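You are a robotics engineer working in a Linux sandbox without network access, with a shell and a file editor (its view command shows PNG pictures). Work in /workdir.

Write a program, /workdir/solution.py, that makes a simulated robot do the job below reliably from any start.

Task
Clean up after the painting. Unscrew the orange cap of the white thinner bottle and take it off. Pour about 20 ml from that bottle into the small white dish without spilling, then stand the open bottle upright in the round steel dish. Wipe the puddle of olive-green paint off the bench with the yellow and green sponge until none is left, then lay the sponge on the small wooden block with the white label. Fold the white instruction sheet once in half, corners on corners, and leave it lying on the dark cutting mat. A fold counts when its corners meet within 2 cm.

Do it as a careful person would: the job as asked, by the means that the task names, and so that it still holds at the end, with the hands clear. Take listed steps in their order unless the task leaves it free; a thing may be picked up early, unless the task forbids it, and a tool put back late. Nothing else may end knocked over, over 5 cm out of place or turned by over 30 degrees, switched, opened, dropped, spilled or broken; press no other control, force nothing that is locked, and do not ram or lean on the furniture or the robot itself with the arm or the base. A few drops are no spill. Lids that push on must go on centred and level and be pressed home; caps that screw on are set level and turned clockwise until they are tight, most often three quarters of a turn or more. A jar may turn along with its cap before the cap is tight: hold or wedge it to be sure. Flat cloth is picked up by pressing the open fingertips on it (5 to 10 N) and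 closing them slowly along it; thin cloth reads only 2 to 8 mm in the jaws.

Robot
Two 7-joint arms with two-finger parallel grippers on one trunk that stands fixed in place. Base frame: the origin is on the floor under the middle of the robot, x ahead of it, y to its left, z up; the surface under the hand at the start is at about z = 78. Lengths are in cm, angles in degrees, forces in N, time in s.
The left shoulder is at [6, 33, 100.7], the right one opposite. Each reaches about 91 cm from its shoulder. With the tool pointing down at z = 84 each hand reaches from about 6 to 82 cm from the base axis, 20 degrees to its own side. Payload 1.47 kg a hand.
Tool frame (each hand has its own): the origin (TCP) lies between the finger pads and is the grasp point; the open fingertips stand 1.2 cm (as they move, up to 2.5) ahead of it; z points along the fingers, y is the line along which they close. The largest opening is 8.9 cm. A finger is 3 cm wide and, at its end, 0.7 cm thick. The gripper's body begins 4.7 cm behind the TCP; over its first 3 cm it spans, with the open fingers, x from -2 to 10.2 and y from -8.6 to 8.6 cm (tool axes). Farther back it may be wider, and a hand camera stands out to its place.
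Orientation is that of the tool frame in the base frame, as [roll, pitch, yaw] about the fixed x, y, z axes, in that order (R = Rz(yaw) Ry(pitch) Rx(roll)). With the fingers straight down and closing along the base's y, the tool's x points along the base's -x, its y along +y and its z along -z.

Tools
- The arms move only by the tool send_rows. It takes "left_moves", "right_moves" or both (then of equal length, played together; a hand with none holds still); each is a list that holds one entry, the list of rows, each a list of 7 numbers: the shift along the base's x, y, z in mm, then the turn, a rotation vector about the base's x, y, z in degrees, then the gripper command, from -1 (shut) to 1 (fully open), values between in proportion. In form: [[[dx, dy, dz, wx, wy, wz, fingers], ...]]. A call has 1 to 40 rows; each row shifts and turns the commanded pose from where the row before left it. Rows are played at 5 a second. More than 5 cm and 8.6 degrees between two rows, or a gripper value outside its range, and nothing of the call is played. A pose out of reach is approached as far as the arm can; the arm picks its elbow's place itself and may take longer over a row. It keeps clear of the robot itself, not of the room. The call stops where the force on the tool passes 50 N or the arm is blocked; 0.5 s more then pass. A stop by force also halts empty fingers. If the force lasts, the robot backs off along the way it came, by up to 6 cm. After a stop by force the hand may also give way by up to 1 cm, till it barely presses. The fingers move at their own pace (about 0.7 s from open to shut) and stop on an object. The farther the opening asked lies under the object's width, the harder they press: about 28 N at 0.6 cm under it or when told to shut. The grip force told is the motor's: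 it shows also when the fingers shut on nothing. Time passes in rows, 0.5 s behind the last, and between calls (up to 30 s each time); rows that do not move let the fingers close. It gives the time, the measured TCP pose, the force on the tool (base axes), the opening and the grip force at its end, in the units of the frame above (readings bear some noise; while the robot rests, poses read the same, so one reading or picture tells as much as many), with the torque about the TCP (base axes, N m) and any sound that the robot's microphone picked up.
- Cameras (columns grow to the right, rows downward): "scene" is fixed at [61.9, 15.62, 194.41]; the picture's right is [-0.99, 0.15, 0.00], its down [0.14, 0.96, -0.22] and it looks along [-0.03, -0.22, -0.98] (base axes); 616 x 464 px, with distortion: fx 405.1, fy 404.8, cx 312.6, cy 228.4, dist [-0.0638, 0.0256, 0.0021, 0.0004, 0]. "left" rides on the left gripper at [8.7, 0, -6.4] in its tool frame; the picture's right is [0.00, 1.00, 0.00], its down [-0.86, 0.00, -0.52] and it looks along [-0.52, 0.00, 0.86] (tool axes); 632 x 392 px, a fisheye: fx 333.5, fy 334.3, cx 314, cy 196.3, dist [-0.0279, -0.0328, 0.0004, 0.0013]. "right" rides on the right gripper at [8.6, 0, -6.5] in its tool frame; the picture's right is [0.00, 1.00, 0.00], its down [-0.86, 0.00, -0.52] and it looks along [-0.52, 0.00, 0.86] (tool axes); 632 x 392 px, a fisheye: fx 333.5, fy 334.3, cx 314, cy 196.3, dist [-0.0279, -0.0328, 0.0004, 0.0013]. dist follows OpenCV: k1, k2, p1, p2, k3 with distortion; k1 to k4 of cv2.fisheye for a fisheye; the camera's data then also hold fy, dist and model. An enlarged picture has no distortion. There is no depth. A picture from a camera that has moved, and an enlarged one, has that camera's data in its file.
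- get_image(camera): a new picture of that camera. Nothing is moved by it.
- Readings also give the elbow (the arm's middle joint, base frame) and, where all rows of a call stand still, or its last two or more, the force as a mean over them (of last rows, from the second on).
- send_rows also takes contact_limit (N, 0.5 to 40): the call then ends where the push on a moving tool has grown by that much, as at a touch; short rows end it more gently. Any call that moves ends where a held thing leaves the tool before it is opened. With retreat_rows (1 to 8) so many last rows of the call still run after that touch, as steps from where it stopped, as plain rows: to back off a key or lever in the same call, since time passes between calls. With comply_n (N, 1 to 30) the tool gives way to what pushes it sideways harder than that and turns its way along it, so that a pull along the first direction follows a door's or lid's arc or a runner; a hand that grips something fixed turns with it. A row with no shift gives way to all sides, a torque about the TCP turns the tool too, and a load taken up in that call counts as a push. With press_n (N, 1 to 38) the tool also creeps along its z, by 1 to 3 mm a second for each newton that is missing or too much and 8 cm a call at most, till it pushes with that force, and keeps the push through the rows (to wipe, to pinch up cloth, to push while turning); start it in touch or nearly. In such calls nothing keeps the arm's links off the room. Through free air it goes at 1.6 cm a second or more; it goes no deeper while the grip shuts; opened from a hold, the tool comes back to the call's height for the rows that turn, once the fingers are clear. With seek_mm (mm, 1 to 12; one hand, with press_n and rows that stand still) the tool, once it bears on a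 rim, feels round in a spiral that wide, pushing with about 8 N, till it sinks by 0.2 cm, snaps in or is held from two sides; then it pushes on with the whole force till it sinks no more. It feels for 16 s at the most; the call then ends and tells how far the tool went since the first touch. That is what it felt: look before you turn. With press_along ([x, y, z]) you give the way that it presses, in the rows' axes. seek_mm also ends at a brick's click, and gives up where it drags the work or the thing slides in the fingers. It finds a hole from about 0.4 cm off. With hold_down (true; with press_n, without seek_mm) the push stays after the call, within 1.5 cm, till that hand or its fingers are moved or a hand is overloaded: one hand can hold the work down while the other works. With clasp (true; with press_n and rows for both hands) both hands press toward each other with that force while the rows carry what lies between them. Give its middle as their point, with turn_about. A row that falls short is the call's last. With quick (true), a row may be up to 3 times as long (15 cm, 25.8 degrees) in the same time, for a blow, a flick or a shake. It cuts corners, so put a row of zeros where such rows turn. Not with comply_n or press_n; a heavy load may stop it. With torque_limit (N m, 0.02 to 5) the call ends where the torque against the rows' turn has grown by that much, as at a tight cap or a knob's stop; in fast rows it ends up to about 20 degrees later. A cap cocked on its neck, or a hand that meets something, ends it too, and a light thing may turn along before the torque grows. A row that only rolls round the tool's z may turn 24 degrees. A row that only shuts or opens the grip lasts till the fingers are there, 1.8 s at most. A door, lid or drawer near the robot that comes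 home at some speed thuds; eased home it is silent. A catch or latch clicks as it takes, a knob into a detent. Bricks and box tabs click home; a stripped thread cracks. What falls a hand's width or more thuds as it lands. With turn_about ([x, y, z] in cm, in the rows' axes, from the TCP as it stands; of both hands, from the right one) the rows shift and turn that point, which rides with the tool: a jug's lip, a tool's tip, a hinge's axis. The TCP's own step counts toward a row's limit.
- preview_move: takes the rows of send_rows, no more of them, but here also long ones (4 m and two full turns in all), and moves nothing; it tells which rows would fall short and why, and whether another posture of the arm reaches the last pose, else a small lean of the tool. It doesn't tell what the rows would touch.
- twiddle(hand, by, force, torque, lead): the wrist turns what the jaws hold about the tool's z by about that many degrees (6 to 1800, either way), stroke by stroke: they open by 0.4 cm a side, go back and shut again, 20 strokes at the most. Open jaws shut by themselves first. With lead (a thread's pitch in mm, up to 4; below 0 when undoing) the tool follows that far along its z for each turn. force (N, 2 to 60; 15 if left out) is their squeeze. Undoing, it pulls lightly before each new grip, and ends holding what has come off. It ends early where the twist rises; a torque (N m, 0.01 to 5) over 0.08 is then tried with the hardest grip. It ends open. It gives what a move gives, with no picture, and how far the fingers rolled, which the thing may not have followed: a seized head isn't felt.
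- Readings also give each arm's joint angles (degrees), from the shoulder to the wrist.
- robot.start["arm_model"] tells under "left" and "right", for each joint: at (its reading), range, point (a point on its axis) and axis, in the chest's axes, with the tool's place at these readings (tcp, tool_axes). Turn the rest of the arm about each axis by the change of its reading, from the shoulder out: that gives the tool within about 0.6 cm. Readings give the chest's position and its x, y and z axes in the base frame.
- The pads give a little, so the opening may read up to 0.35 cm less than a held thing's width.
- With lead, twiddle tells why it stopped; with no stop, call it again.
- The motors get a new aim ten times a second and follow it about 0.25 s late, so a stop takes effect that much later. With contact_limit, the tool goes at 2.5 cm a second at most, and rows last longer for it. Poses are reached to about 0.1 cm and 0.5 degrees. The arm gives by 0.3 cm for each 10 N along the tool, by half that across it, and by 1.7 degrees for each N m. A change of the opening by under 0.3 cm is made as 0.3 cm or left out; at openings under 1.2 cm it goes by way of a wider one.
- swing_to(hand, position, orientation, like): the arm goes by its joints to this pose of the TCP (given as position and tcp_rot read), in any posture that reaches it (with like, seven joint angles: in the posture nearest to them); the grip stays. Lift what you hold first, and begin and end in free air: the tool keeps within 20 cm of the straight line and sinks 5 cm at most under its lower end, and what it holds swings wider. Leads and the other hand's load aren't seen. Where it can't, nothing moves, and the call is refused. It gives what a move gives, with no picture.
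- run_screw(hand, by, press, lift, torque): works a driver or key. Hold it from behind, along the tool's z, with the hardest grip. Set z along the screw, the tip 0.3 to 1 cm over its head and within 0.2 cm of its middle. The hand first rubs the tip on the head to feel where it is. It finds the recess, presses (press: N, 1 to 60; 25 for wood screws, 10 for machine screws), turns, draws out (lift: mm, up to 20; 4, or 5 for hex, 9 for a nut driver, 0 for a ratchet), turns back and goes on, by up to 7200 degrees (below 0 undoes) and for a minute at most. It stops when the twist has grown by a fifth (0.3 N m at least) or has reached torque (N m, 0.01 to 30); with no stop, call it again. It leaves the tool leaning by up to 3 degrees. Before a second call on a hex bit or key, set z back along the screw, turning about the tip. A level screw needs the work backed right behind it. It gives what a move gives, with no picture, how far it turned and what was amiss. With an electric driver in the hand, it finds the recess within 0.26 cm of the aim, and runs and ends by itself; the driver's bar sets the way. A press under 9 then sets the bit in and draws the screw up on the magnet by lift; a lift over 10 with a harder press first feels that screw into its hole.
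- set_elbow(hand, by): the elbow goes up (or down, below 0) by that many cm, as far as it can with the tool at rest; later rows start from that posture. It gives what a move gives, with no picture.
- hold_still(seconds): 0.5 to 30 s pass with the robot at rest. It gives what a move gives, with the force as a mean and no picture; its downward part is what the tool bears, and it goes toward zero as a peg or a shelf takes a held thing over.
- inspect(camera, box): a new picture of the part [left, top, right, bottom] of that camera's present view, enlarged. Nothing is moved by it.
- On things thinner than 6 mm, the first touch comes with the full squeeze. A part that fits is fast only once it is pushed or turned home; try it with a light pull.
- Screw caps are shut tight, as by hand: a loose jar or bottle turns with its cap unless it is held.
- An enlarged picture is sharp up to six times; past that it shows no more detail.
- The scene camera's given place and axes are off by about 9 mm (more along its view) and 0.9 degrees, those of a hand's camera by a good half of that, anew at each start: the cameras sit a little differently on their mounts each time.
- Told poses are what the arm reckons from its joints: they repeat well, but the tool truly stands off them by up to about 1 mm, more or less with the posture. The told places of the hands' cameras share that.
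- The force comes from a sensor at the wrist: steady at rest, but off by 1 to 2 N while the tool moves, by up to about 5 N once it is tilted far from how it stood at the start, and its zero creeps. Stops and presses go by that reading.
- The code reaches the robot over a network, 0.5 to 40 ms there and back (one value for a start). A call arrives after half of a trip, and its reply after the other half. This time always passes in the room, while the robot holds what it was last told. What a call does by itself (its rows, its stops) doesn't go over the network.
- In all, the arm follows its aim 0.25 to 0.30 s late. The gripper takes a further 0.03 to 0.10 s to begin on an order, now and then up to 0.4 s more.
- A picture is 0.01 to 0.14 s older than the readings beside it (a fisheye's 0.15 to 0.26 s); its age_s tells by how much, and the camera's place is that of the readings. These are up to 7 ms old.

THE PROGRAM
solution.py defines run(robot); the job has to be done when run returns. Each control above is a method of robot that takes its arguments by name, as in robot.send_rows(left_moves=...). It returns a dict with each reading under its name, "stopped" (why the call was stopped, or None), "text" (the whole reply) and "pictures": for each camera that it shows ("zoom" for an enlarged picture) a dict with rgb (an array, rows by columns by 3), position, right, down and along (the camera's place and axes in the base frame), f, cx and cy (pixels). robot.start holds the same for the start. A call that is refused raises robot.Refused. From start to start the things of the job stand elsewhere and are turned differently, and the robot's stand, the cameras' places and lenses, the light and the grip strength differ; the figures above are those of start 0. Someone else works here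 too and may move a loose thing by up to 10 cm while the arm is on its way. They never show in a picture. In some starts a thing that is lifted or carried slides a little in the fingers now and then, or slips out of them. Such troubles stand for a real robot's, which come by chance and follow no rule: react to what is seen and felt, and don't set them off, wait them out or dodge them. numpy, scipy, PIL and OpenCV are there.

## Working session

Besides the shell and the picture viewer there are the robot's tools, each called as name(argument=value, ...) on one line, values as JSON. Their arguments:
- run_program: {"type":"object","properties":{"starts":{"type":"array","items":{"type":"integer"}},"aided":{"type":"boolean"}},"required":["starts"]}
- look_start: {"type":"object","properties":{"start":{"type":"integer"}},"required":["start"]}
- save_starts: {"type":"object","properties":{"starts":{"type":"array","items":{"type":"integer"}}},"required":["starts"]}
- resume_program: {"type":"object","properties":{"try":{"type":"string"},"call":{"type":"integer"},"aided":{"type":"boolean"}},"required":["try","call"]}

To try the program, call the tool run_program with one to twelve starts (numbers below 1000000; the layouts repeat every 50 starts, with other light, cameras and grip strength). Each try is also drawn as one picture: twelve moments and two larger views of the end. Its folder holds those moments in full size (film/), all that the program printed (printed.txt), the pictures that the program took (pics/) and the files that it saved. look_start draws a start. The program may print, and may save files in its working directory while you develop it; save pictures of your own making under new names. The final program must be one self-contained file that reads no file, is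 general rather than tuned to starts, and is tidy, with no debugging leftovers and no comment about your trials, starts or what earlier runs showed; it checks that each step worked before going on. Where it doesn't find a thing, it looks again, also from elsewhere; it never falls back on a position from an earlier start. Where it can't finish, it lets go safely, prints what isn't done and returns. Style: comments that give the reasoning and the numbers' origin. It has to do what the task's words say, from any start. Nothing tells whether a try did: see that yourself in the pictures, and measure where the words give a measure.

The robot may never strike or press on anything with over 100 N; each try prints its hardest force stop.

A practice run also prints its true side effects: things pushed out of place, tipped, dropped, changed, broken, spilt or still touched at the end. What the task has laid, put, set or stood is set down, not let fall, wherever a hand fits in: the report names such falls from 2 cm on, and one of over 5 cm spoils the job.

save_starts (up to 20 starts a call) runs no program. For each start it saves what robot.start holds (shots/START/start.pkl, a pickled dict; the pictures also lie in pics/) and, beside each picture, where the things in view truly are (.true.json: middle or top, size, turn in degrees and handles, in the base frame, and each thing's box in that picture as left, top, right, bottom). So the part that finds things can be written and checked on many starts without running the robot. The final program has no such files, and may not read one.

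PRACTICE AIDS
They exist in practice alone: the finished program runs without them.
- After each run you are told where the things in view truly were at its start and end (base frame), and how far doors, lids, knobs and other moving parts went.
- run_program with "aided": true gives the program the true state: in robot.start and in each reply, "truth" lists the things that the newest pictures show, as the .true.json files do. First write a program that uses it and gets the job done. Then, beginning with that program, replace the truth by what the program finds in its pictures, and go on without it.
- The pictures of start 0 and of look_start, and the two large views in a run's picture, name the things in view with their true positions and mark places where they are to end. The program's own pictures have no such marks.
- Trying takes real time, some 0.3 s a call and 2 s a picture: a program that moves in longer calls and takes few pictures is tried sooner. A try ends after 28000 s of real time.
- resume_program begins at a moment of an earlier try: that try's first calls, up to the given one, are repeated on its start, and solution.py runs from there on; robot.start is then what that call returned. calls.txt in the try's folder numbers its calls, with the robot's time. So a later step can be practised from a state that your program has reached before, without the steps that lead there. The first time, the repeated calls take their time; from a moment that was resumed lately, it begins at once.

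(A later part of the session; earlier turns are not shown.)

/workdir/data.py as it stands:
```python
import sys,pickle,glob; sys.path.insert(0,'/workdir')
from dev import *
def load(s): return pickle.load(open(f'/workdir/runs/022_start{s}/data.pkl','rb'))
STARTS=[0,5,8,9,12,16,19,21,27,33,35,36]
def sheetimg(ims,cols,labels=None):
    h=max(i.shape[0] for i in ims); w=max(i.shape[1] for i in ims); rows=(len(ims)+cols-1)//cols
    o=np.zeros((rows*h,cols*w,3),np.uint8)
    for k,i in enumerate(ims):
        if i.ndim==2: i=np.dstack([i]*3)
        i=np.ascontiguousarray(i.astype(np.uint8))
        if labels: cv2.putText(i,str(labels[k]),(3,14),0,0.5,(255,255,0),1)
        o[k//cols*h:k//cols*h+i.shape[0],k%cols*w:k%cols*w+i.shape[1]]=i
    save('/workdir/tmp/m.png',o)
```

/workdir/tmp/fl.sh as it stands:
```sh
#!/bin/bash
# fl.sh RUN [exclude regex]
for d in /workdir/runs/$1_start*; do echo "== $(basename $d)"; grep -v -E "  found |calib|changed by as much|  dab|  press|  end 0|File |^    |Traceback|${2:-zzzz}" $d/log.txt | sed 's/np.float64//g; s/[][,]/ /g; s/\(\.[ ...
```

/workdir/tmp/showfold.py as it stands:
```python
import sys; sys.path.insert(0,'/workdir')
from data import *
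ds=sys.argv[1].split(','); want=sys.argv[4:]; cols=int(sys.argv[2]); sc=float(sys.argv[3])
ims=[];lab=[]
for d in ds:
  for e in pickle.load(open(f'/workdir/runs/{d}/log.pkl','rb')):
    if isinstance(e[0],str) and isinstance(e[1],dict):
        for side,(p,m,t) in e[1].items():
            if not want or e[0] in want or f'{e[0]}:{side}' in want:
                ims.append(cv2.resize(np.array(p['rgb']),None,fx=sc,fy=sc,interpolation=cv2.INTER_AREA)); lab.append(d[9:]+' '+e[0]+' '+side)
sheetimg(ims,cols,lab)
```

run_program(starts=[33,32,0,2,4,5,8,10], aided=true)

```text
start 33: the program ran to its end; ended at 184 s after 116 calls; force stops 0; side effects: sponge was laid on the spill, not wiped over it; picture: runs/031_start33/film.png
truly, at the start (base frame, cm): thinner bottle middle [51.6, -49.4, 83.8], turned 138.0 degrees; white mixing dish middle [46.0, -11.6, 79.1], turned -19.0 degrees; dish top [41.9, 34.8, 79.4], turned -165.0 degrees; sponge middle [36.1, 20.4, 79.6]; wooden display base middle [34.2, -47.9, 78.9], turned -149.0 degrees; instruction sheet middle [70.7, -2.5, 78.3], its own corners [[55.2, 6.8, 78.0], [56.7, -13.9, 78.0], [86.1, -11.8, 78.3], [84.6, 8.9, 78.4]], 100% lying open; cutting mat top [80.3, -1.2, 78.3], turned -90.0 degrees; thinner cap middle [51.6, -49.4, 89.2], turned 138.0 degrees; timer dial middle [62.5, -38.5, 82.8], turned to 0.0 degrees (shut 0.0, open 355.0); kitchen timer middle [62.5, -38.5, 79.7], turned -90.0 degrees; black computer mouse middle [68.0, -26.9, 80.1], turned -87.0 degrees
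truly, at the end (base frame, cm): thinner bottle middle [51.6, -49.4, 83.8], turned 138.0 degrees; white mixing dish middle [46.0, -11.6, 79.1], turned -19.0 degrees; dish top [41.9, 34.8, 79.4], turned -165.0 degrees; sponge middle [36.1, 20.4, 79.6]; wooden display base middle [34.2, -47.9, 78.9], turned -149.0 degrees; instruction sheet middle [76.1, -5.1, 79.4], its own corners [[61.3, 2.6, 82.8], [63.3, -16.5, 80.3], [91.2, -13.7, 78.3], [88.8, 7.0, 78.3]], 91% lying open; cutting mat top [80.3, -1.2, 78.3], turned -90.0 degrees; left mouse button middle [70.3, -25.0, 81.0], turned to -0.0 degrees (shut 0.0, open 2.0); curved black tubing middle [70.0, 13.8, 78.4]; brown brush cap middle [87.9, -18.8, 81.7], turned -94.0 degrees; blue sprue nippers middle [80.9, -23.1, 78.7], turned -90.0 degrees; scroll wheel middle [71.2, -26.8, 80.2], turned to 0.0 degrees (shut 0.0, open 360.0); thin black wire middle [90.7, 1.6, 78.3]; glass cement bottle middle [87.9, -18.8, 80.6], turned -94.0 degrees; thin wire coil middle [91.9, -3.5, 78.4], turned -75.0 degrees; black computer mouse middle [68.0, -26.9, 80.1], turned -87.0 degrees
truly, parts that move: timer dial turns from 0 (shut) to 355 (open) degrees: 0 at the start, 0 to 0 on the way, 0 at the end; lamp head turns from -25 (shut) to 45 (open) degrees: 0 at the start, 0 to 0 on the way, 0 at the end; left mouse button turns from 0 (shut) to 2 (open) degrees: -0 at the start, -0 to -0 on the way, -0 at the end; right mouse button turns from 0 (shut) to 2 (open) degrees: -0 at the start, -0 to -0 on the way, -0 at the end; scroll wheel turns from 0 (shut) to 360 (open) degrees: 0 at the start, 0 to 0 on the way, 0 at the end; tweezer leg turns from 0 (shut) to 6 (open) degrees: -0 at the start, -0 to -0 on the way, -0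 at the end; nipper handle turns from 0 (shut) to 18 (open) degrees: -0 at the start, -0 to -0 on the way, -0 at the end
survey sim 22.1 real 61 FAILED Trouble("the left hand doesn't meet the sheet")

start 32: the program ran to its end; ended at 157 s after 88 calls; force stops 0; side effects: sponge was laid on the spill, not wiped over it; picture: runs/031_start32/film.png
truly, at the start (base frame, cm): thinner bottle middle [44.5, -38.6, 83.8], turned 132.0 degrees; white mixing dish middle [53.2, -34.6, 79.1], turned 104.0 degrees; dish top [42.3, 35.7, 79.4], turned -42.0 degrees; sponge middle [35.9, 12.5, 79.6]; wooden display base middle [35.5, -23.1, 78.9], turned -30.0 degrees; instruction sheet middle [70.7, -2.5, 78.3], its own corners [[55.2, 6.8, 78.0], [56.7, -13.9, 78.0], [86.1, -11.8, 78.3], [84.6, 8.9, 78.4]], 100% lying open; cutting mat top [80.3, -1.2, 78.3], turned -90.0 degrees; thinner cap middle [44.5, -38.6, 89.2], turned 132.0 degrees; timer dial middle [62.5, -38.5, 82.8], turned to 0.0 degrees (shut 0.0, open 355.0); kitchen timer middle [62.5, -38.5, 79.7], turned -90.0 degrees; black computer mouse middle [68.0, -26.9, 80.1], turned -87.0 degrees; left mouse button middle [70.3, -25.0, 81.0], turned to -0.0 degrees (shut 0.0, open 2.0); right mouse button middle [70.6, -28.5, 81.0], turned to -0.0 degrees (shut 0.0, open 2.0)
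truly, at the end (base frame, cm): thinner bottle middle [44.5, -38.6, 83.8], turned 132.0 degrees; white mixing dish middle [53.2, -34.6, 79.1], turned 104.0 degrees; dish top [42.3, 35.7, 79.4], turned -42.0 degrees; sponge middle [35.9, 12.5, 79.6]; wooden display base middle [35.5, -23.1, 78.9], turned -30.0 degrees; instruction sheet middle [74.6, -4.8, 78.4], its own corners [[80.9, 6.2, 78.4], [82.7, -14.5, 78.4], [82.6, -14.5, 78.3], [80.8, 6.2, 78.3]], 52% lying open; cutting mat top [80.3, -1.2, 78.3], turned -90.0 degrees; thinner cap middle [44.5, -38.6, 89.2], turned 132.0 degrees; steel parts dish middle [42.3, 35.7, 80.1], turned -42.0 degrees; timer dial middle [62.5, -38.5, 82.8], turned to 0.0 degrees (shut 0.0, open 355.0); wooden stirrer middle [60.7, 55.5, 78.1], turned -88.0 degrees; kitchen timer middle [62.5, -38.5, 79.7], turned -90.0 degrees; yellow paint brush middle [64.2, 54.0, 78.2], turned -96.0 degrees; tweezer leg middle [58.7, -70.9, 78.4], turned to -0.0 degrees (shut 0.0, open 6.0); steel tweezers middle [59.3, -71.7, 78.4], turned -90.0 degrees; pencil middle [65.0, -62.5, 78.4], turned -2.0 degrees
truly, parts that move: timer dial turns from 0 (shut) to 355 (open) degrees: 0 at the start, 0 to 0 on the way, 0 at the end; left mouse button turns from 0 (shut) to 2 (open) degrees: -0 at the start, -0 to -0 on the way, -0 at the end; right mouse button turns from 0 (shut) to 2 (open) degrees: -0 at the start, -0 to -0 on the way, -0 at the end; lamp head turns from -25 (shut) to 45 (open) degrees: 0 at the start, 0 to 0 on the way, 0 at the end; scroll wheel turns from 0 (shut) to 360 (open) degrees: 0 at the start, 0 to 0 on the way, 0 at the end; tweezer leg turns from 0 (shut) to 6 (open) degrees: -0 at the start, -0 to -0 on the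 way, -0 at the end
fold2 sim 157.2 real 431

start 0: the program ran to its end; ended at 164 s after 98 calls; force stops 0; side effects: sponge was laid on the spill, not wiped over it; picture: runs/031_start0/film.png
truly, at the start (base frame, cm): thinner bottle middle [45.4, -39.7, 83.8], turned -150.0 degrees; white mixing dish middle [49.8, -29.3, 79.1], turned -117.0 degrees; dish top [33.6, 24.0, 79.4], turned -164.0 degrees; sponge middle [44.8, 37.0, 79.6]; wooden display base middle [34.2, -17.6, 78.9], turned -127.0 degrees; instruction sheet middle [70.7, 2.5, 78.3], its own corners [[55.2, 11.8, 78.0], [56.7, -8.9, 78.0], [86.1, -6.8, 78.3], [84.6, 13.9, 78.4]], 100% lying open; cutting mat top [80.3, 3.8, 78.3], turned -90.0 degrees; thinner cap middle [45.4, -39.7, 89.2], turned -150.0 degrees; timer dial middle [62.5, -33.5, 82.8], turned to 0.0 degrees (shut 0.0, open 355.0); steel parts dish middle [33.6, 24.0, 80.1], turned -164.0 degrees; kitchen timer middle [62.5, -33.5, 79.7], turned -90.0 degrees; black computer mouse middle [68.0, -21.9, 80.1], turned -87.0 degrees; left mouse button middle [70.3, -20.0, 81.0], turned to -0.0 degrees (shut 0.0, open 2.0); right mouse button middle [70.6, -23.5, 81.0], turned to -0.0 degrees (shut 0.0, open 2.0)
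truly, at the end (base frame, cm): thinner bottle middle [45.4, -39.7, 83.8], turned -150.0 degrees; white mixing dish middle [49.8, -29.3, 79.1], turned -117.0 degrees; dish top [33.6, 24.0, 79.4], turned -164.0 degrees; sponge middle [44.8, 37.0, 79.6]; wooden display base middle [34.2, -17.6, 78.9], turned -127.0 degrees; instruction sheet middle [73.4, 0.5, 80.0], its own corners [[58.5, 8.9, 83.3], [61.2, -10.9, 83.7], [88.6, -8.2, 81.1], [86.3, 12.4, 81.1]], 93% lying open; cutting mat top [80.3, 3.8, 78.3], turned -90.0 degrees; left mouse button middle [70.3, -20.0, 81.0], turned to -0.0 degrees (shut 0.0, open 2.0); curved black tubing middle [70.0, 18.8, 78.4]; thinner cap middle [45.4, -39.7, 89.2], turned -150.0 degrees; thin wire coil middle [89.8, 0.8, 78.4], turned -81.0 degrees; brown brush cap middle [87.9, -13.8, 81.7], turned -94.0 degrees; blue sprue nippers middle [80.9, -18.1, 78.7], turned -90.0 degrees; scroll wheel middle [71.2, -21.8, 80.2], turned to 0.0 degrees (shut 0.0, open 360.0); thick wire coil middle [90.4, -3.9, 78.4], turned -87.0 degrees; thin black wire middle [90.1, 5.8, 78.3]
truly, parts that move: timer dial turns from 0 (shut) to 355 (open) degrees: 0 at the start, 0 to 0 on the way, 0 at the end; left mouse button turns from 0 (shut) to 2 (open) degrees: -0 at the start, -0 to -0 on the way, -0 at the end; right mouse button turns from 0 (shut) to 2 (open) degrees: -0 at the start, -0 to -0 on the way, -0 at the end; scroll wheel turns from 0 (shut) to 360 (open) degrees: 0 at the start, 0 to 0 on the way, 0 at the end; tweezer leg turns from 0 (shut) to 6 (open) degrees: -0 at the start, -0 to -0 on the way, -0 at the end; nipper handle turns from 0 (shut) to 18 (open) degrees: -0 at the start, -0 to -0 on the way, -0 at the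 end
survey sim 22.7 real 68 FAILED Trouble("the sheet doesn't stay in one place")

start 2: the program ran to its end; ended at 204 s after 122 calls; force stops 0; side effects: sponge was laid on the spill, not wiped over it; picture: runs/031_start2/film.png
truly, at the start (base frame, cm): thinner bottle middle [35.0, -14.1, 83.8], turned 107.0 degrees; white mixing dish middle [31.5, 2.5, 79.1], turned 33.0 degrees; dish top [53.1, 35.6, 79.4], turned 154.0 degrees; sponge middle [40.3, 26.0, 79.6]; wooden display base middle [34.3, -33.2, 78.9], turned -143.0 degrees; instruction sheet middle [70.7, 2.5, 78.3], its own corners [[55.2, 11.8, 78.0], [56.7, -8.9, 78.0], [86.1, -6.8, 78.3], [84.6, 13.9, 78.4]], 100% lying open; cutting mat top [80.3, 3.8, 78.3], turned -90.0 degrees; thinner cap middle [35.0, -14.1, 89.2], turned 107.0 degrees; steel parts dish middle [53.1, 35.6, 80.1], turned 154.0 degrees; timer dial middle [62.5, -33.5, 82.8], turned to 0.0 degrees (shut 0.0, open 355.0); narrow sprue middle [74.8, 25.7, 78.7], turned -90.0 degrees; kitchen timer middle [62.5, -33.5, 79.7], turned -90.0 degrees; black computer mouse middle [68.0, -21.9, 80.1], turned -87.0 degrees; left mouse button middle [70.3, -20.0, 81.0], turned to -0.0 degrees (shut 0.0, open 2.0)
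truly, at the end (base frame, cm): thinner bottle middle [35.0, -14.1, 83.8], turned 107.0 degrees; white mixing dish middle [31.5, 2.5, 79.1], turned 33.0 degrees; dish top [53.1, 35.6, 79.4], turned 154.0 degrees; sponge middle [40.3, 26.0, 79.6]; wooden display base middle [34.3, -33.2, 78.9], turned -143.0 degrees; instruction sheet middle [69.9, -0.5, 78.6], its own corners [[55.2, 8.5, 82.0], [55.9, -11.7, 78.3], [85.3, -9.9, 78.3], [83.9, 10.9, 78.4]], 100% lying open; cutting mat top [80.3, 3.8, 78.3], turned -90.0 degrees; black rubber tyre middle [83.7, 17.2, 79.0]; curved black tubing middle [70.0, 18.8, 78.4]; long black tubing middle [88.2, 13.4, 78.4]; thin black wire middle [90.0, 5.7, 78.3]; thin wire coil middle [88.4, 0.8, 78.4], turned -90.0 degrees; narrow sprue middle [74.8, 25.7, 78.7], turned -90.0 degrees; grey mudguard stay middle [91.3, 17.5, 78.8], turned -90.0 degrees; thick wire coil middle [89.3, -3.8, 78.4], turned -90.0 degrees; grey silencer middle [92.9, 0.0, 79.0], turned -90.0 degrees
truly, parts that move: timer dial turns from 0 (shut) to 355 (open) degrees: 0 at the start, 0 to 0 on the way, 0 at the end; left mouse button turns from 0 (shut) to 2 (open) degrees: -0 at the start, -0 to -0 on the way, -0 at the end; right mouse button turns from 0 (shut) to 2 (open) degrees: -0 at the start, -0 to -0 on the way, -0 at the end; scroll wheel turns from 0 (shut) to 360 (open) degrees: 0 at the start, 0 to 0 on the way, 0 at the end; tweezer leg turns from 0 (shut) to 6 (open) degrees: -0 at the start, -0 to -0 on the way, -0 at the end; nipper handle turns from 0 (shut) to 18 (open) degrees: -0 at the start, -0 to -0 on the way, -0 at the end
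survey sim 23.0 real 66 FAILED Trouble("the sheet doesn't lie on the right hand")

start 4: the program ran to its end; ended at 211 s after 124 calls; force stops 0; side effects: sponge was laid on the spill, not wiped over it; picture: runs/031_start4/film.png
truly, at the start (base frame, cm): thinner bottle middle [46.5, -40.8, 83.8], turned 33.0 degrees; white mixing dish middle [44.9, -31.3, 79.1], turned 138.0 degrees; dish top [42.9, 20.2, 79.4], turned 77.0 degrees; sponge middle [46.4, 34.7, 79.6]; wooden display base middle [41.0, -14.9, 78.9], turned 40.0 degrees; instruction sheet middle [65.7, -2.5, 78.3], its own corners [[50.2, 6.8, 78.0], [51.7, -13.9, 78.0], [81.1, -11.8, 78.3], [79.6, 8.9, 78.4]], 100% lying open; cutting mat top [75.3, -1.2, 78.3], turned -90.0 degrees; thinner cap middle [46.5, -40.8, 89.2], turned 33.0 degrees; steel parts dish middle [42.9, 20.2, 80.1], turned 77.0 degrees; timer dial middle [57.5, -38.5, 82.8], turned to 0.0 degrees (shut 0.0, open 355.0); kitchen timer middle [57.5, -38.5, 79.7], turned -90.0 degrees; narrow sprue middle [69.8, 20.7, 78.7], turned -90.0 degrees; black computer mouse middle [63.0, -26.9, 80.1], turned -87.0 degrees; left mouse button middle [65.3, -25.0, 81.0], turned to -0.0 degrees (shut 0.0, open 2.0); right mouse button middle [65.6, -28.5, 81.0], turned to -0.0 degrees (shut 0.0, open 2.0); black rubber tyre middle [78.7, 12.2, 79.0]
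truly, at the end (base frame, cm): thinner bottle middle [46.5, -40.8, 83.8], turned 33.0 degrees; white mixing dish middle [44.9, -31.3, 79.1], turned 138.0 degrees; dish top [42.9, 20.2, 79.4], turned 77.0 degrees; sponge middle [46.4, 34.7, 79.6]; wooden display base middle [41.0, -14.9, 78.9], turned 40.0 degrees; instruction sheet middle [74.6, -5.5, 78.9], its own corners [[80.8, 4.7, 79.7], [82.0, -15.5, 80.8], [83.6, -14.2, 78.4], [80.3, 6.3, 78.4]], 53% lying open; cutting mat top [75.3, -1.2, 78.3], turned -90.0 degrees; thinner cap middle [46.5, -40.8, 89.2], turned 33.0 degrees; timer dial middle [57.5, -38.5, 82.8], turned to 0.0 degrees (shut 0.0, open 355.0); wooden stirrer middle [55.7, 55.5, 78.1], turned -88.0 degrees; kitchen timer middle [57.5, -38.5, 79.7], turned -90.0 degrees; yellow paint brush middle [59.2, 54.0, 78.2], turned -96.0 degrees; pencil middle [60.0, -62.5, 78.4], turned -2.0 degrees; tweezer leg middle [53.7, -70.9, 78.4], turned to -0.0 degrees (shut 0.0, open 6.0); steel tweezers middle [54.3, -71.7, 78.4], turned -90.0 degrees; lamp head middle [74.0, 41.8, 117.3], turned to 0.0 degrees (shut -25.0, open 45.0)
truly, parts that move: timer dial turns from 0 (shut) to 355 (open) degrees: 0 at the start, 0 to 0 on the way, 0 at the end; left mouse button turns from 0 (shut) to 2 (open) degrees: -0 at the start, -0 to -0 on the way, -0 at the end; right mouse button turns from 0 (shut) to 2 (open) degrees: -0 at the start, -0 to -0 on the way, -0 at the end; lamp head turns from -25 (shut) to 45 (open) degrees: 0 at the start, 0 to 0 on the way, 0 at the end; scroll wheel turns from 0 (shut) to 360 (open) degrees: 0 at the start, 0 to 0 on the way, 0 at the end; tweezer leg turns from 0 (shut) to 6 (open) degrees: -0 at the start, -0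 to -0 on the way, -0 at the end
fold sim 211.2 real 665

start 5: the program ran to its end; ended at 154 s after 88 calls; force stops 0; side effects: sponge was laid on the spill, not wiped over it; picture: runs/031_start5/film.png
truly, at the start (base frame, cm): thinner bottle middle [27.8, -22.7, 83.8], turned 92.0 degrees; white mixing dish middle [36.0, -1.1, 79.1], turned 173.0 degrees; dish top [31.8, 30.0, 79.4], turned 130.0 degrees; sponge middle [39.1, 43.1, 79.6]; wooden display base middle [32.7, -37.3, 78.9], turned 39.0 degrees; instruction sheet middle [65.7, 7.5, 78.3], its own corners [[50.2, 16.8, 78.0], [51.7, -3.9, 78.0], [81.1, -1.8, 78.3], [79.6, 18.9, 78.4]], 100% lying open; cutting mat top [75.3, 8.8, 78.3], turned -90.0 degrees; thinner cap middle [27.8, -22.7, 89.2], turned 92.0 degrees; steel parts dish middle [31.8, 30.0, 80.1], turned 130.0 degrees; timer dial middle [57.5, -28.5, 82.8], turned to 0.0 degrees (shut 0.0, open 355.0); kitchen timer middle [57.5, -28.5, 79.7], turned -90.0 degrees; black computer mouse middle [63.0, -16.9, 80.1], turned -87.0 degrees; left mouse button middle [65.3, -15.0, 81.0], turned to -0.0 degrees (shut 0.0, open 2.0); right mouse button middle [65.6, -18.5, 81.0], turned to -0.0 degrees (shut 0.0, open 2.0); curved black tubing middle [65.0, 23.9, 78.4]
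truly, at the end (base frame, cm): thinner bottle middle [27.8, -22.7, 83.8], turned 92.0 degrees; white mixing dish middle [36.0, -1.1, 79.1], turned 173.0 degrees; dish top [31.8, 30.0, 79.4], turned 130.0 degrees; sponge middle [39.1, 43.1, 79.6]; wooden display base middle [32.7, -37.3, 78.9], turned 39.0 degrees; instruction sheet middle [73.1, 5.2, 78.6], its own corners [[79.9, 15.8, 78.8], [80.4, -4.6, 79.0], [80.5, -5.2, 78.3], [80.4, 15.6, 78.4]], 51% lying open; cutting mat top [75.3, 8.8, 78.3], turned -90.0 degrees; thinner cap middle [27.8, -22.7, 89.2], turned 92.0 degrees; steel parts dish middle [31.8, 30.0, 80.1], turned 130.0 degrees; tweezer leg middle [53.7, -60.9, 78.4], turned to -0.0 degrees (shut 0.0, open 6.0); steel tweezers middle [54.3, -61.7, 78.4], turned -90.0 degrees; pencil middle [60.0, -52.5, 78.4], turned -2.0 degrees; wooden stirrer middle [55.7, 65.5, 78.1], turned -88.0 degrees; timer dial middle [57.5, -28.5, 82.8], turned to 0.0 degrees (shut 0.0, open 355.0); yellow paint brush middle [59.2, 64.1, 78.2], turned -96.0 degrees; kitchen timer middle [57.5, -28.5, 79.7], turned -90.0 degrees
truly, parts that move: timer dial turns from 0 (shut) to 355 (open) degrees: 0 at the start, 0 to 0 on the way, 0 at the end; left mouse button turns from 0 (shut) to 2 (open) degrees: -0 at the start, -0 to -0 on the way, -0 at the end; right mouse button turns from 0 (shut) to 2 (open) degrees: -0 at the start, -0 to -0 on the way, -0 at the end; scroll wheel turns from 0 (shut) to 360 (open) degrees: 0 at the start, 0 to 0 on the way, 0 at the end; tweezer leg turns from 0 (shut) to 6 (open) degrees: -0 at the start, -0 to -0 on the way, -0 at the end
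fold2 sim 153.9 real 425

start 8: the program ran to its end; ended at 210 s after 124 calls; force stops 0; side effects: sponge was laid on the spill, not wiped over it; picture: runs/031_start8/film.png
truly, at the start (base frame, cm): thinner bottle middle [42.2, -21.5, 83.8], turned 107.0 degrees; white mixing dish middle [26.6, -2.2, 79.1], turned -116.0 degrees; dish top [43.6, 46.4, 79.4], turned 150.0 degrees; sponge middle [27.2, 19.8, 79.6]; wooden display base middle [40.6, -3.0, 78.9], turned -106.0 degrees; instruction sheet middle [65.7, 7.5, 78.3], its own corners [[50.2, 16.8, 78.0], [51.7, -3.9, 78.0], [81.1, -1.8, 78.3], [79.7, 18.9, 78.4]], 100% lying open; cutting mat top [75.3, 8.8, 78.3], turned -90.0 degrees; thinner cap middle [42.2, -21.5, 89.2], turned 107.0 degrees; curved black tubing middle [65.0, 23.8, 78.4]; timer dial middle [57.5, -28.5, 82.8], turned to 0.0 degrees (shut 0.0, open 355.0); black computer mouse middle [63.0, -16.9, 80.1], turned -87.0 degrees; left mouse button middle [65.3, -15.0, 81.0], turned to -0.0 degrees (shut 0.0, open 2.0); kitchen timer middle [57.5, -28.5, 79.7], turned -90.0 degrees; right mouse button middle [65.6, -18.5, 81.0], turned to -0.0 degrees (shut 0.0, open 2.0); steel parts dish middle [43.6, 46.4, 80.1], turned 150.0 degrees; narrow sprue middle [69.8, 30.7, 78.7], turned -90.0 degrees
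truly, at the end (base frame, cm): thinner bottle middle [42.2, -21.5, 83.8], turned 107.0 degrees; white mixing dish middle [26.6, -2.2, 79.1], turned -116.0 degrees; dish top [43.6, 46.4, 79.4], turned 150.0 degrees; sponge middle [27.2, 19.8, 79.6]; wooden display base middle [40.6, -3.0, 78.9], turned -106.0 degrees; instruction sheet middle [72.8, 3.8, 78.8], its own corners [[80.8, 12.4, 80.4], [78.8, -7.9, 79.9], [80.9, -5.2, 78.3], [78.9, 15.5, 78.6]], 54% lying open; cutting mat top [75.3, 8.8, 78.3], turned -90.0 degrees; curved black tubing middle [65.0, 23.8, 78.4]; left mouse button middle [65.3, -15.0, 81.0], turned to -0.0 degrees (shut 0.0, open 2.0); thin wire coil middle [83.4, 5.8, 78.4], turned -90.0 degrees; brown brush cap middle [82.9, -8.8, 81.7], turned -94.0 degrees; thick wire coil middle [84.3, 1.2, 78.4], turned -90.0 degrees; black rubber tyre middle [78.7, 22.2, 79.0]; scroll wheel middle [66.2, -16.8, 80.2], turned to 0.0 degrees (shut 0.0, open 360.0); thin black wire middle [85.0, 10.7, 78.3]; blue sprue nippers middle [75.9, -13.1, 78.7], turned -90.0 degrees
truly, parts that move: timer dial turns from 0 (shut) to 355 (open) degrees: 0 at the start, 0 to 0 on the way, 0 at the end; left mouse button turns from 0 (shut) to 2 (open) degrees: -0 at the start, -0 to -0 on the way, -0 at the end; right mouse button turns from 0 (shut) to 2 (open) degrees: -0 at the start, -0 to -0 on the way, -0 at the end; lamp head turns from -25 (shut) to 45 (open) degrees: 0 at the start, 0 to 0 on the way, 0 at the end; scroll wheel turns from 0 (shut) to 360 (open) degrees: 0 at the start, 0 to 0 on the way, 0 at the end; tweezer leg turns from 0 (shut) to 6 (open) degrees: -0 at the start, -0 to -0 on the way, -0 at the end
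survey sim 23.4 real 68 FAILED Trouble("the folded sheet's corners don't meet")

start 10: the program ran to its end; ended at 165 s after 92 calls; force stops 0; side effects: sponge was laid on the spill, not wiped over it; picture: runs/031_start10/film.png
truly, at the start (base frame, cm): thinner bottle middle [33.5, -42.2, 83.8], turned 99.0 degrees; white mixing dish middle [35.0, -9.0, 79.1], turned -1.0 degrees; dish top [37.8, 38.1, 79.4], turned 27.0 degrees; sponge middle [35.6, 10.5, 79.6]; wooden display base middle [32.8, -29.8, 78.9], turned 142.0 degrees; instruction sheet middle [65.7, -2.5, 78.3], its own corners [[50.2, 6.8, 78.0], [51.7, -13.9, 78.0], [81.1, -11.8, 78.3], [79.6, 8.9, 78.4]], 100% lying open; cutting mat top [75.3, -1.2, 78.3], turned -90.0 degrees; thinner cap middle [33.5, -42.2, 89.2], turned 99.0 degrees; tweezer leg middle [53.7, -70.9, 78.4], turned to -0.0 degrees (shut 0.0, open 6.0); steel tweezers middle [54.3, -71.7, 78.4], turned -90.0 degrees; pencil middle [60.0, -62.5, 78.4], turned -2.0 degrees; narrow sprue middle [69.8, 20.7, 78.7], turned -90.0 degrees; left mouse button middle [65.3, -25.0, 81.0], turned to -0.0 degrees (shut 0.0, open 2.0); black rubber tyre middle [78.7, 12.2, 79.0]
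truly, at the end (base frame, cm): thinner bottle middle [33.5, -42.2, 83.8], turned 99.0 degrees; white mixing dish middle [35.0, -9.0, 79.1], turned -1.0 degrees; dish top [37.8, 38.1, 79.4], turned 27.0 degrees; sponge middle [35.6, 10.5, 79.6]; wooden display base middle [32.8, -29.8, 78.9], turned 142.0 degrees; instruction sheet middle [73.1, -5.1, 78.7], its own corners [[79.9, 5.2, 79.4], [80.5, -15.3, 79.1], [80.8, -15.0, 78.3], [79.8, 5.7, 78.4]], 52% lying open; cutting mat top [75.3, -1.2, 78.3], turned -90.0 degrees; thinner cap middle [33.5, -42.2, 89.2], turned 99.0 degrees; steel parts dish middle [37.8, 38.1, 80.1], turned 27.0 degrees; timer dial middle [57.5, -38.5, 82.8], turned to 0.0 degrees (shut 0.0, open 355.0); wooden stirrer middle [55.7, 55.5, 78.1], turned -88.0 degrees; kitchen timer middle [57.5, -38.5, 79.7], turned -90.0 degrees; yellow paint brush middle [59.2, 54.0, 78.2], turned -96.0 degrees; pencil middle [60.0, -62.5, 78.4], turned -2.0 degrees; tweezer leg middle [53.7, -70.9, 78.4], turned to -0.0 degrees (shut 0.0, open 6.0); steel tweezers middle [54.3, -71.7, 78.4], turned -90.0 degrees
truly, parts that move: tweezer leg turns from 0 (shut) to 6 (open) degrees: -0 at the start, -0 to -0 on the way, -0 at the end; left mouse button turns from 0 (shut) to 2 (open) degrees: -0 at the start, -0 to -0 on the way, -0 at the end; lamp head turns from -25 (shut) to 45 (open) degrees: 0 at the start, 0 to 0 on the way, 0 at the end; timer dial turns from 0 (shut) to 355 (open) degrees: 0 at the start, 0 to 0 on the way, 0 at the end; right mouse button turns from 0 (shut) to 2 (open) degrees: -0 at the start, -0 to -0 on the way, -0 at the end; scroll wheel turns from 0 (shut) to 360 (open) degrees: 0 at the start, 0 to 0 on the way,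 0 at the end
fold2 sim 165.2 real 447
```

```bash
cd /workdir; tmp/fl.sh 031 'survey| laid| up | down' | sed 's/ 0\.[34] / _ /g'
```

```text
== 031_start0
 plan (4 0 46) 2.0
 mouth 1.35 1.1 0.6 1.1 1.65 1.85 1.8 1.45 0.95 1.25 1.48
 mouth 1.25 1. 0.8 1.4 1.95 2.05 1.9 1.4 0.85 1.0 1.59
 arch 0.9 9.9 _ 0.6 -9.8 0.1 29.0 -10.9 0.5 29.4 9.3 _ 28.52 28.41 
 covered -1.19
 rolled 2.8 9.0 6.6 4.1 -10.9 4.1 32.6 -8.5 _ 30.7 12.3 _ 28.82 28.76 
 RETRY the sheet doesn't lie on the right hand
 plan (2 0 46) 2.0
 mouth 2.95 2.95 2.95 2.95 2.95 2.95 2.95 2.95 2.95 0.0 2.2
 arch 1.2 9.1 4.2 1.8 -10.2 3.9 29.4 -10.2 1.2 29.2 9.9 _ 28.27 27.71 
 covered -0.30
 rolled 2.6 9.7 8.1 1.9 -10.4 5.3 29.7 -10.6 _ 29.9 10.2 _ 28.4 28.29 
 top 13.7 10.2 15.3 15.6 -10.1 14.4 29.9 -10.6 _ 29.9 10.2 _ 22.12 20. 
 RETRY the sheet's far edge isn't seen
a_geom.Trouble: the sheet doesn't stay in one place
== 031_start10
 plan (1 -40 46) 1.33
 mouth 0.95 1.45 1.95 2.3 2.55 2.45 2. 1.3 0.65 0.0 2.14
 arch 0.5 9.7 0.1 0.6 -10.1 0.0 29.5 -10.8 _ 29.7 10.0 _ 29.2 28.94 
 covered -0.10
 rolled 3.3 10.6 7.1 2.7 -9.8 7.1 29.8 -11.2 _ 30.9 9.5 _ 28.42 27.95 
 top 15.8 11.4 12.6 19.0 -8.8 13.4 29.8 -11.2 _ 30.9 9.6 _ 19.5 17.18 
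 far end 0.91 -0.91 -2.4 
 flap 26.0 0.47 1.26 3.54 
 flap 27.2 1.76 1.14 2.22 
 final 29.2 9.8 1.8 29.0 -10.8 _ 29.7 -10.2 _ 29.3 10.5 _ 1.57 0.93 
 pinned 29.4 9.9 _ 29.4 -10.6 2.1 29.7 -10.2 _ 29.3 10.5 _ 0.63 1.87 
 end 29.2 10.0 1.4 29.2 -10.5 1.1 29.5 -10.2 _ 29.2 10.5 _ 1.12 0.91 
 ends -0.25 -0.08 0.9 0.25 0.15 0.9 
 mismatch 0.19
fold2 sim 165.2 real 447
== 031_start2
 plan (4 0 46) 2.0
 SHORT right -0.33 -1.33 0.29 -1.84 -1.3 1.94 23.4 -14.7 19.7 142. -56.9 26.7 -0.8 
 mouth 1.05 0.85 0.7 1.25 1.55 1.6 1.3 0.8 _ 0.5 1.22
 mouth 1.1 0.85 0.45 0.9 1.25 1.35 1.2 0.85 0.45 0.75 1.01
 mouth 1.1 0.85 0.45 1. 1.3 1.35 1.15 0.85 0.45 0.75 1.06
 RETRY the sheet doesn't arch
 STOP left 1 (left hand): the held thing left the tool; the commanded pose is now the measured one
 plan (0 0 46) 2.0
 mouth 1.15 1. 0.8 0.8 0.8 0.9 1. 1.2 1.4 2.5 0.77
 mouth 1.3 1.2 1.15 1.15 1.25 1.4 1.55 1.75 2.05 2.5 1.27
 mouth 1.4 1.35 1.3 1.3 1.45 1.65 1.85 2.05 2.4 2.5 1.52
 RETRY the sheet doesn't arch
 STOP left 4 (left hand): the held thing left the tool; the commanded pose is now the measured one
 plan (1 0 46) 2.0
 mouth 1.1 1.15 1.2 1.35 1.5 1.7 1.95 2.2 2.55 2.5 1.57
 arch 2.3 9.9 4.7 0.5 -10.2 0.9 29.2 -11.2 1.3 29.9 8.8 0.8 27.88 28.71 
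 covered -1.29
 rolled 3.3 8.8 3.3 3.6 -11.5 0.8 33.0 -10.7 _ 32.4 10.1 _ 29.29 29.41 
 RETRY the sheet doesn't lie on the right hand
 plan (3 0 46) 2.0
 mouth 1.95 2.15 2.45 2.75 2.95 2.6 2.4 2.55 2.7 0.0 2.2
 arch 2.8 10.0 5.4 0.5 -9.9 1.9 29.1 -10.7 2.2 29.7 9.0 1.3 27.24 28.65 
 covered -1.16
 rolled 3.8 10.5 4.1 2.7 -9.7 _ 32.1 -10.3 _ 32.6 10.5 _ 29.04 29.46 
 RETRY the sheet doesn't lie on the right hand
a_geom.Trouble: the sheet doesn't lie on the right hand
== 031_start32
 plan (4 0 46) 2.0
 mouth 1.4 1.45 1.5 1.65 1.85 2.05 2.35 2.65 2.95 2.5 1.92
 arch 1.2 9.9 3.9 0.7 -10.6 1.4 29.3 -10.1 1.6 29.5 9.8 1.9 28.34 28.61 
 covered -0.29
 rolled 3.0 9.9 8.5 2.5 -10.7 6.5 29.7 -10.4 _ 29.7 10.5 _ 27.92 27.9 
 top 17.2 10.2 12.8 18.0 -10.5 11.8 29.7 -10.4 _ 29.7 10.5 _ 17.65 16.44 
 far end 0.05 0.2 0.57 
 flap 26.0 0.85 -0.15 -0.09 
 final 29.3 10.5 _ 29.4 -10.2 _ 29.6 -10.5 _ 29.7 10.4 _ 0.42 _ 
 pinned 29.5 10.4 _ 29.7 -10.3 1.1 29.6 -10.5 _ 29.7 10.4 _ 0.22 0.83 
 end 29.6 10.4 _ 29.7 -10.4 _ 29.6 -10.4 _ 29.5 10.4 _ 0.14 0.14 
 ends -0.1 -0.15 0.24 -0. 0.22 0.24 
 mismatch 0.00
fold2 sim 157.2 real 431
== 031_start33
 plan (4 -20 46) 1.49
 mouth 2.95 2.95 2.95 2.95 2.95 2.95 2.95 2.95 2.95 0.0 2.2
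 arch 1.1 9.8 3.4 1.6 -10.2 4.4 29.3 -10.4 3.8 29.4 9.7 3.1 28.26 27.65 
 covered -0.38
 rolled 1.8 9.2 5.5 1.7 -10.8 4.6 29.9 -10.9 _ 29.9 9.9 _ 28.57 28.58 
 top 13.1 10.1 13.8 14.6 -10.4 15.0 30.0 -10.9 _ 29.9 9.9 _ 21.57 21.3 
 RETRY the sheet's far edge isn't seen
 plan (6 -30 46) 0.96
 mouth 2.95 2.95 2.95 2.95 2.95 2.95 2.95 2.95 2.95 0.0 2.2
 arch 2.2 9.8 5.1 0.2 -8.9 2.2 28.7 -11.1 3.2 29.4 9.2 _ 27.66 28.62 
 covered -0.27
 rolled 1.7 9.5 6.0 0.7 -9.8 3.5 29.2 -10.8 _ 29.3 10.0 _ 28.18 28.7 
 top 11.0 9.7 13.2 12.7 -10.7 12.8 29.7 -10.7 _ 29.3 10.0 _ 22.45 21.08 
 RETRY the sheet's far edge isn't seen
 plan (6 -40 46) 0.57
 RETRY the left hand doesn't meet the sheet
 plan (7 -40 46) 1.00
 RETRY the left hand doesn't meet the sheet
a_geom.Trouble: the left hand doesn't meet the sheet
== 031_start4
 plan (0 -30 46) 1.16
 mouth 0.65 1. 1.5 2. 2.45 2.7 2.65 2.15 1.35 1.0 2.15
 arch 0.5 9.8 0.0 0.7 -9.9 0.1 29.7 -10.4 _ 29.7 10.3 _ 29.21 29.03 
 covered -1.17
 rolled 3.5 9.6 6.1 3.5 -10.7 5.6 31.7 -10.6 _ 31.6 10.2 _ 28.68 28.76 
 RETRY the sheet doesn't lie on the right hand
 plan (1 -30 46) 1.5
 mouth 1.1 1.4 1.75 2.15 2.6 2.95 2.95 2.95 2.95 0.75 2.16
 arch 0.9 9.9 1.2 0.6 -9.3 0.1 29.9 -10.6 _ 30.0 10.1 _ 29.1 29.31 
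 covered -0.25
 rolled 2.5 10.0 7.8 2.0 -10.2 6.6 29.8 -10.4 _ 29.8 10.5 _ 28.31 28.56 
 top 14.1 10.5 14.3 17.3 -9.5 14.4 29.8 -10.4 _ 29.8 10.5 _ 21.06 18.91 
 far end _ 0.23 0.9 
 flap 26.0 2.03 1.68 6.18 
 final 29.1 8.8 2.4 29.4 -11.5 _ 30.9 -10.2 _ 29.2 10.5 _ 2.62 1.98 
 pinned 29.6 8.8 0.5 30.0 -11.4 2.9 31.0 -10.3 _ 29.2 10.5 _ 1.69 3. 
 end 29.5 8.8 1.7 29.0 -11.4 2.8 30.7 -10.2 _ 29.1 10.5 _ 2.12 3.16 
 ends 0.13 1.84 3.87 -0.3 1.34 2.22 
 mismatch 0.75
fold sim 211.2 real 665
== 031_start5
 plan (1 -30 46) 1.5
 mouth 1.05 1.6 1.95 2.1 1.85 1.3 0.55 0.2 0.2 -1.25 1.63
 arch 0.1 9.5 0.1 0.6 -10.2 0.0 29.5 -10.4 _ 29.3 10.3 _ 29.15 28.96 
 covered -0.42
 rolled 3.4 10.1 7.7 3.8 -10.1 8.4 30.0 -11.2 _ 30.6 9.6 _ 28.19 27.44 
 top 17.1 10.2 13.2 19.2 -10.0 12.4 30.0 -11.2 _ 30.6 9.6 _ 18.61 16.22 
 far end 0.48 -0.74 -1.74 
 flap 26.0 1.59 -0.45 -1.74 
 final 29.4 10.6 _ 29.4 -9.8 _ 29.5 -10.5 _ 30.1 10.3 _ 0.76 0.71 
 pinned 29.6 10.6 _ 29.8 -9.6 2.6 29.5 -10.6 _ 30.2 10.2 _ 0.73 2.53 
 end 29.6 10.5 0.8 29.3 -9.9 1.0 29.4 -10.5 _ 30.1 10.3 _ 0.67 0.93 
 ends 0.15 0.05 -1.74 -0.26 -0.37 -2.07 
 mismatch 0.14
fold2 sim 153.9 real 425
== 031_start8
 plan (1 -30 46) 1.27
 mouth 0.85 1.4 2.05 2.55 2.75 2.6 2. 1.2 0.55 0.0 2.2
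 arch 0.5 9.3 0.0 0.7 -10.2 0.0 29.6 -10.7 _ 29.6 9.9 _ 29.14 28.95 
 covered -0.02
 rolled 2.7 10.2 6.4 2.2 -10.1 6.4 30.1 -11.0 _ 30.8 9.8 _ 28.78 28.58 
 top 14.6 10.7 13.0 14.8 -9.7 13.9 30.1 -11.0 _ 30.8 9.8 _ 20.6 20.55 
 far end 0.98 -0.71 -1.74 
 flap 26.0 0.62 3.04 -1.41 
 final 30.0 7.1 1.7 27.8 -13.3 1.6 30.0 -10.5 _ 28.5 10.3 _ 3.72 3.75 
 pinned 30.2 7.1 0.6 28.6 -12.9 3.9 30.0 -10.5 _ 28.6 10.2 _ 3.46 4.54 
 end 30.2 6.9 2.5 27.1 -13.4 _ 29.5 -10.6 _ 28.5 10.2 1.0 3.97 3.7 
 ends -0.57 -2.97 -9. 0.44 0.83 -3.06 
 mismatch 2.23
 pinned 30.4 7.1 0.9 27.1 -13.4 1.3 29.5 -10.6 _ 28.6 10.2 _ 3.6 3.83 
 end 30.1 6.9 2.4 27.2 -13.3 1.9 29.4 -10.7 _ 28.3 10.1 0.6 4.06 3.78 
 ends None 0.5 1.11 -2.4 
 mismatch None
a_geom.Trouble: the folded sheet's corners don't meet
```

```bash
cd /workdir; python tmp/showfold.py 031_start4,031_start8,031_start10 4 0.62 rolled laid top; grep -h "laid\| up \|down" runs/031_start4/log.txt runs/031_start8/log.txt runs/031_start10/log.txt | sed 's/[][,]/ /g; s/  */ /g' | cut -c1-100
```

```text
 up 19.5 10.6 13.6 22.1 -9.6 12.7 29.5 -10.5 0.3 29.6 10.2 0.4 16.63 14.44 
 down 26.1 10.6 2.5 27.3 -9.6 0.3 29.5 -10.5 0.3 29.6 10.2 0.4 4.08 2.31 
 laid 30.1 10.9 2.4 32.5 -9.4 0.3 30.6 -10.2 0.3 29.6 10.5 0.4 2.08 2.06 
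 up 17.6 11.0 12.0 18.6 -9.4 12.7 29.6 -10.4 0.3 29.5 10.5 0.4 16.62 16.58 
 down 24.7 10.2 1.6 24.3 -10.4 1.6 29.5 -10.4 0.3 29.5 10.5 0.4 4.97 5.27 
 laid 30.2 10.2 1.8 29.8 -10.4 1.6 29.5 -10.4 0.3 29.5 10.5 0.4 1.58 1.33 
 up 17.3 11.7 11.3 21.0 -8.5 11.1 29.5 -10.3 0.3 29.6 10.5 0.4 16.45 13.89 
 down 23.8 11.2 1.7 25.4 -9.4 0.4 29.5 -10.2 0.3 29.5 10.6 0.4 5.86 4.26 
 laid 29.4 11.1 1.8 30.8 -9.4 0.4 29.6 -10.2 0.3 29.5 10.6 0.4 1.49 1.36 
 laid 30.9 11.0 1.8 31.8 -9.6 0.4 29.6 -10.2 0.3 29.5 10.6 0.4 2.02 2.22 
```

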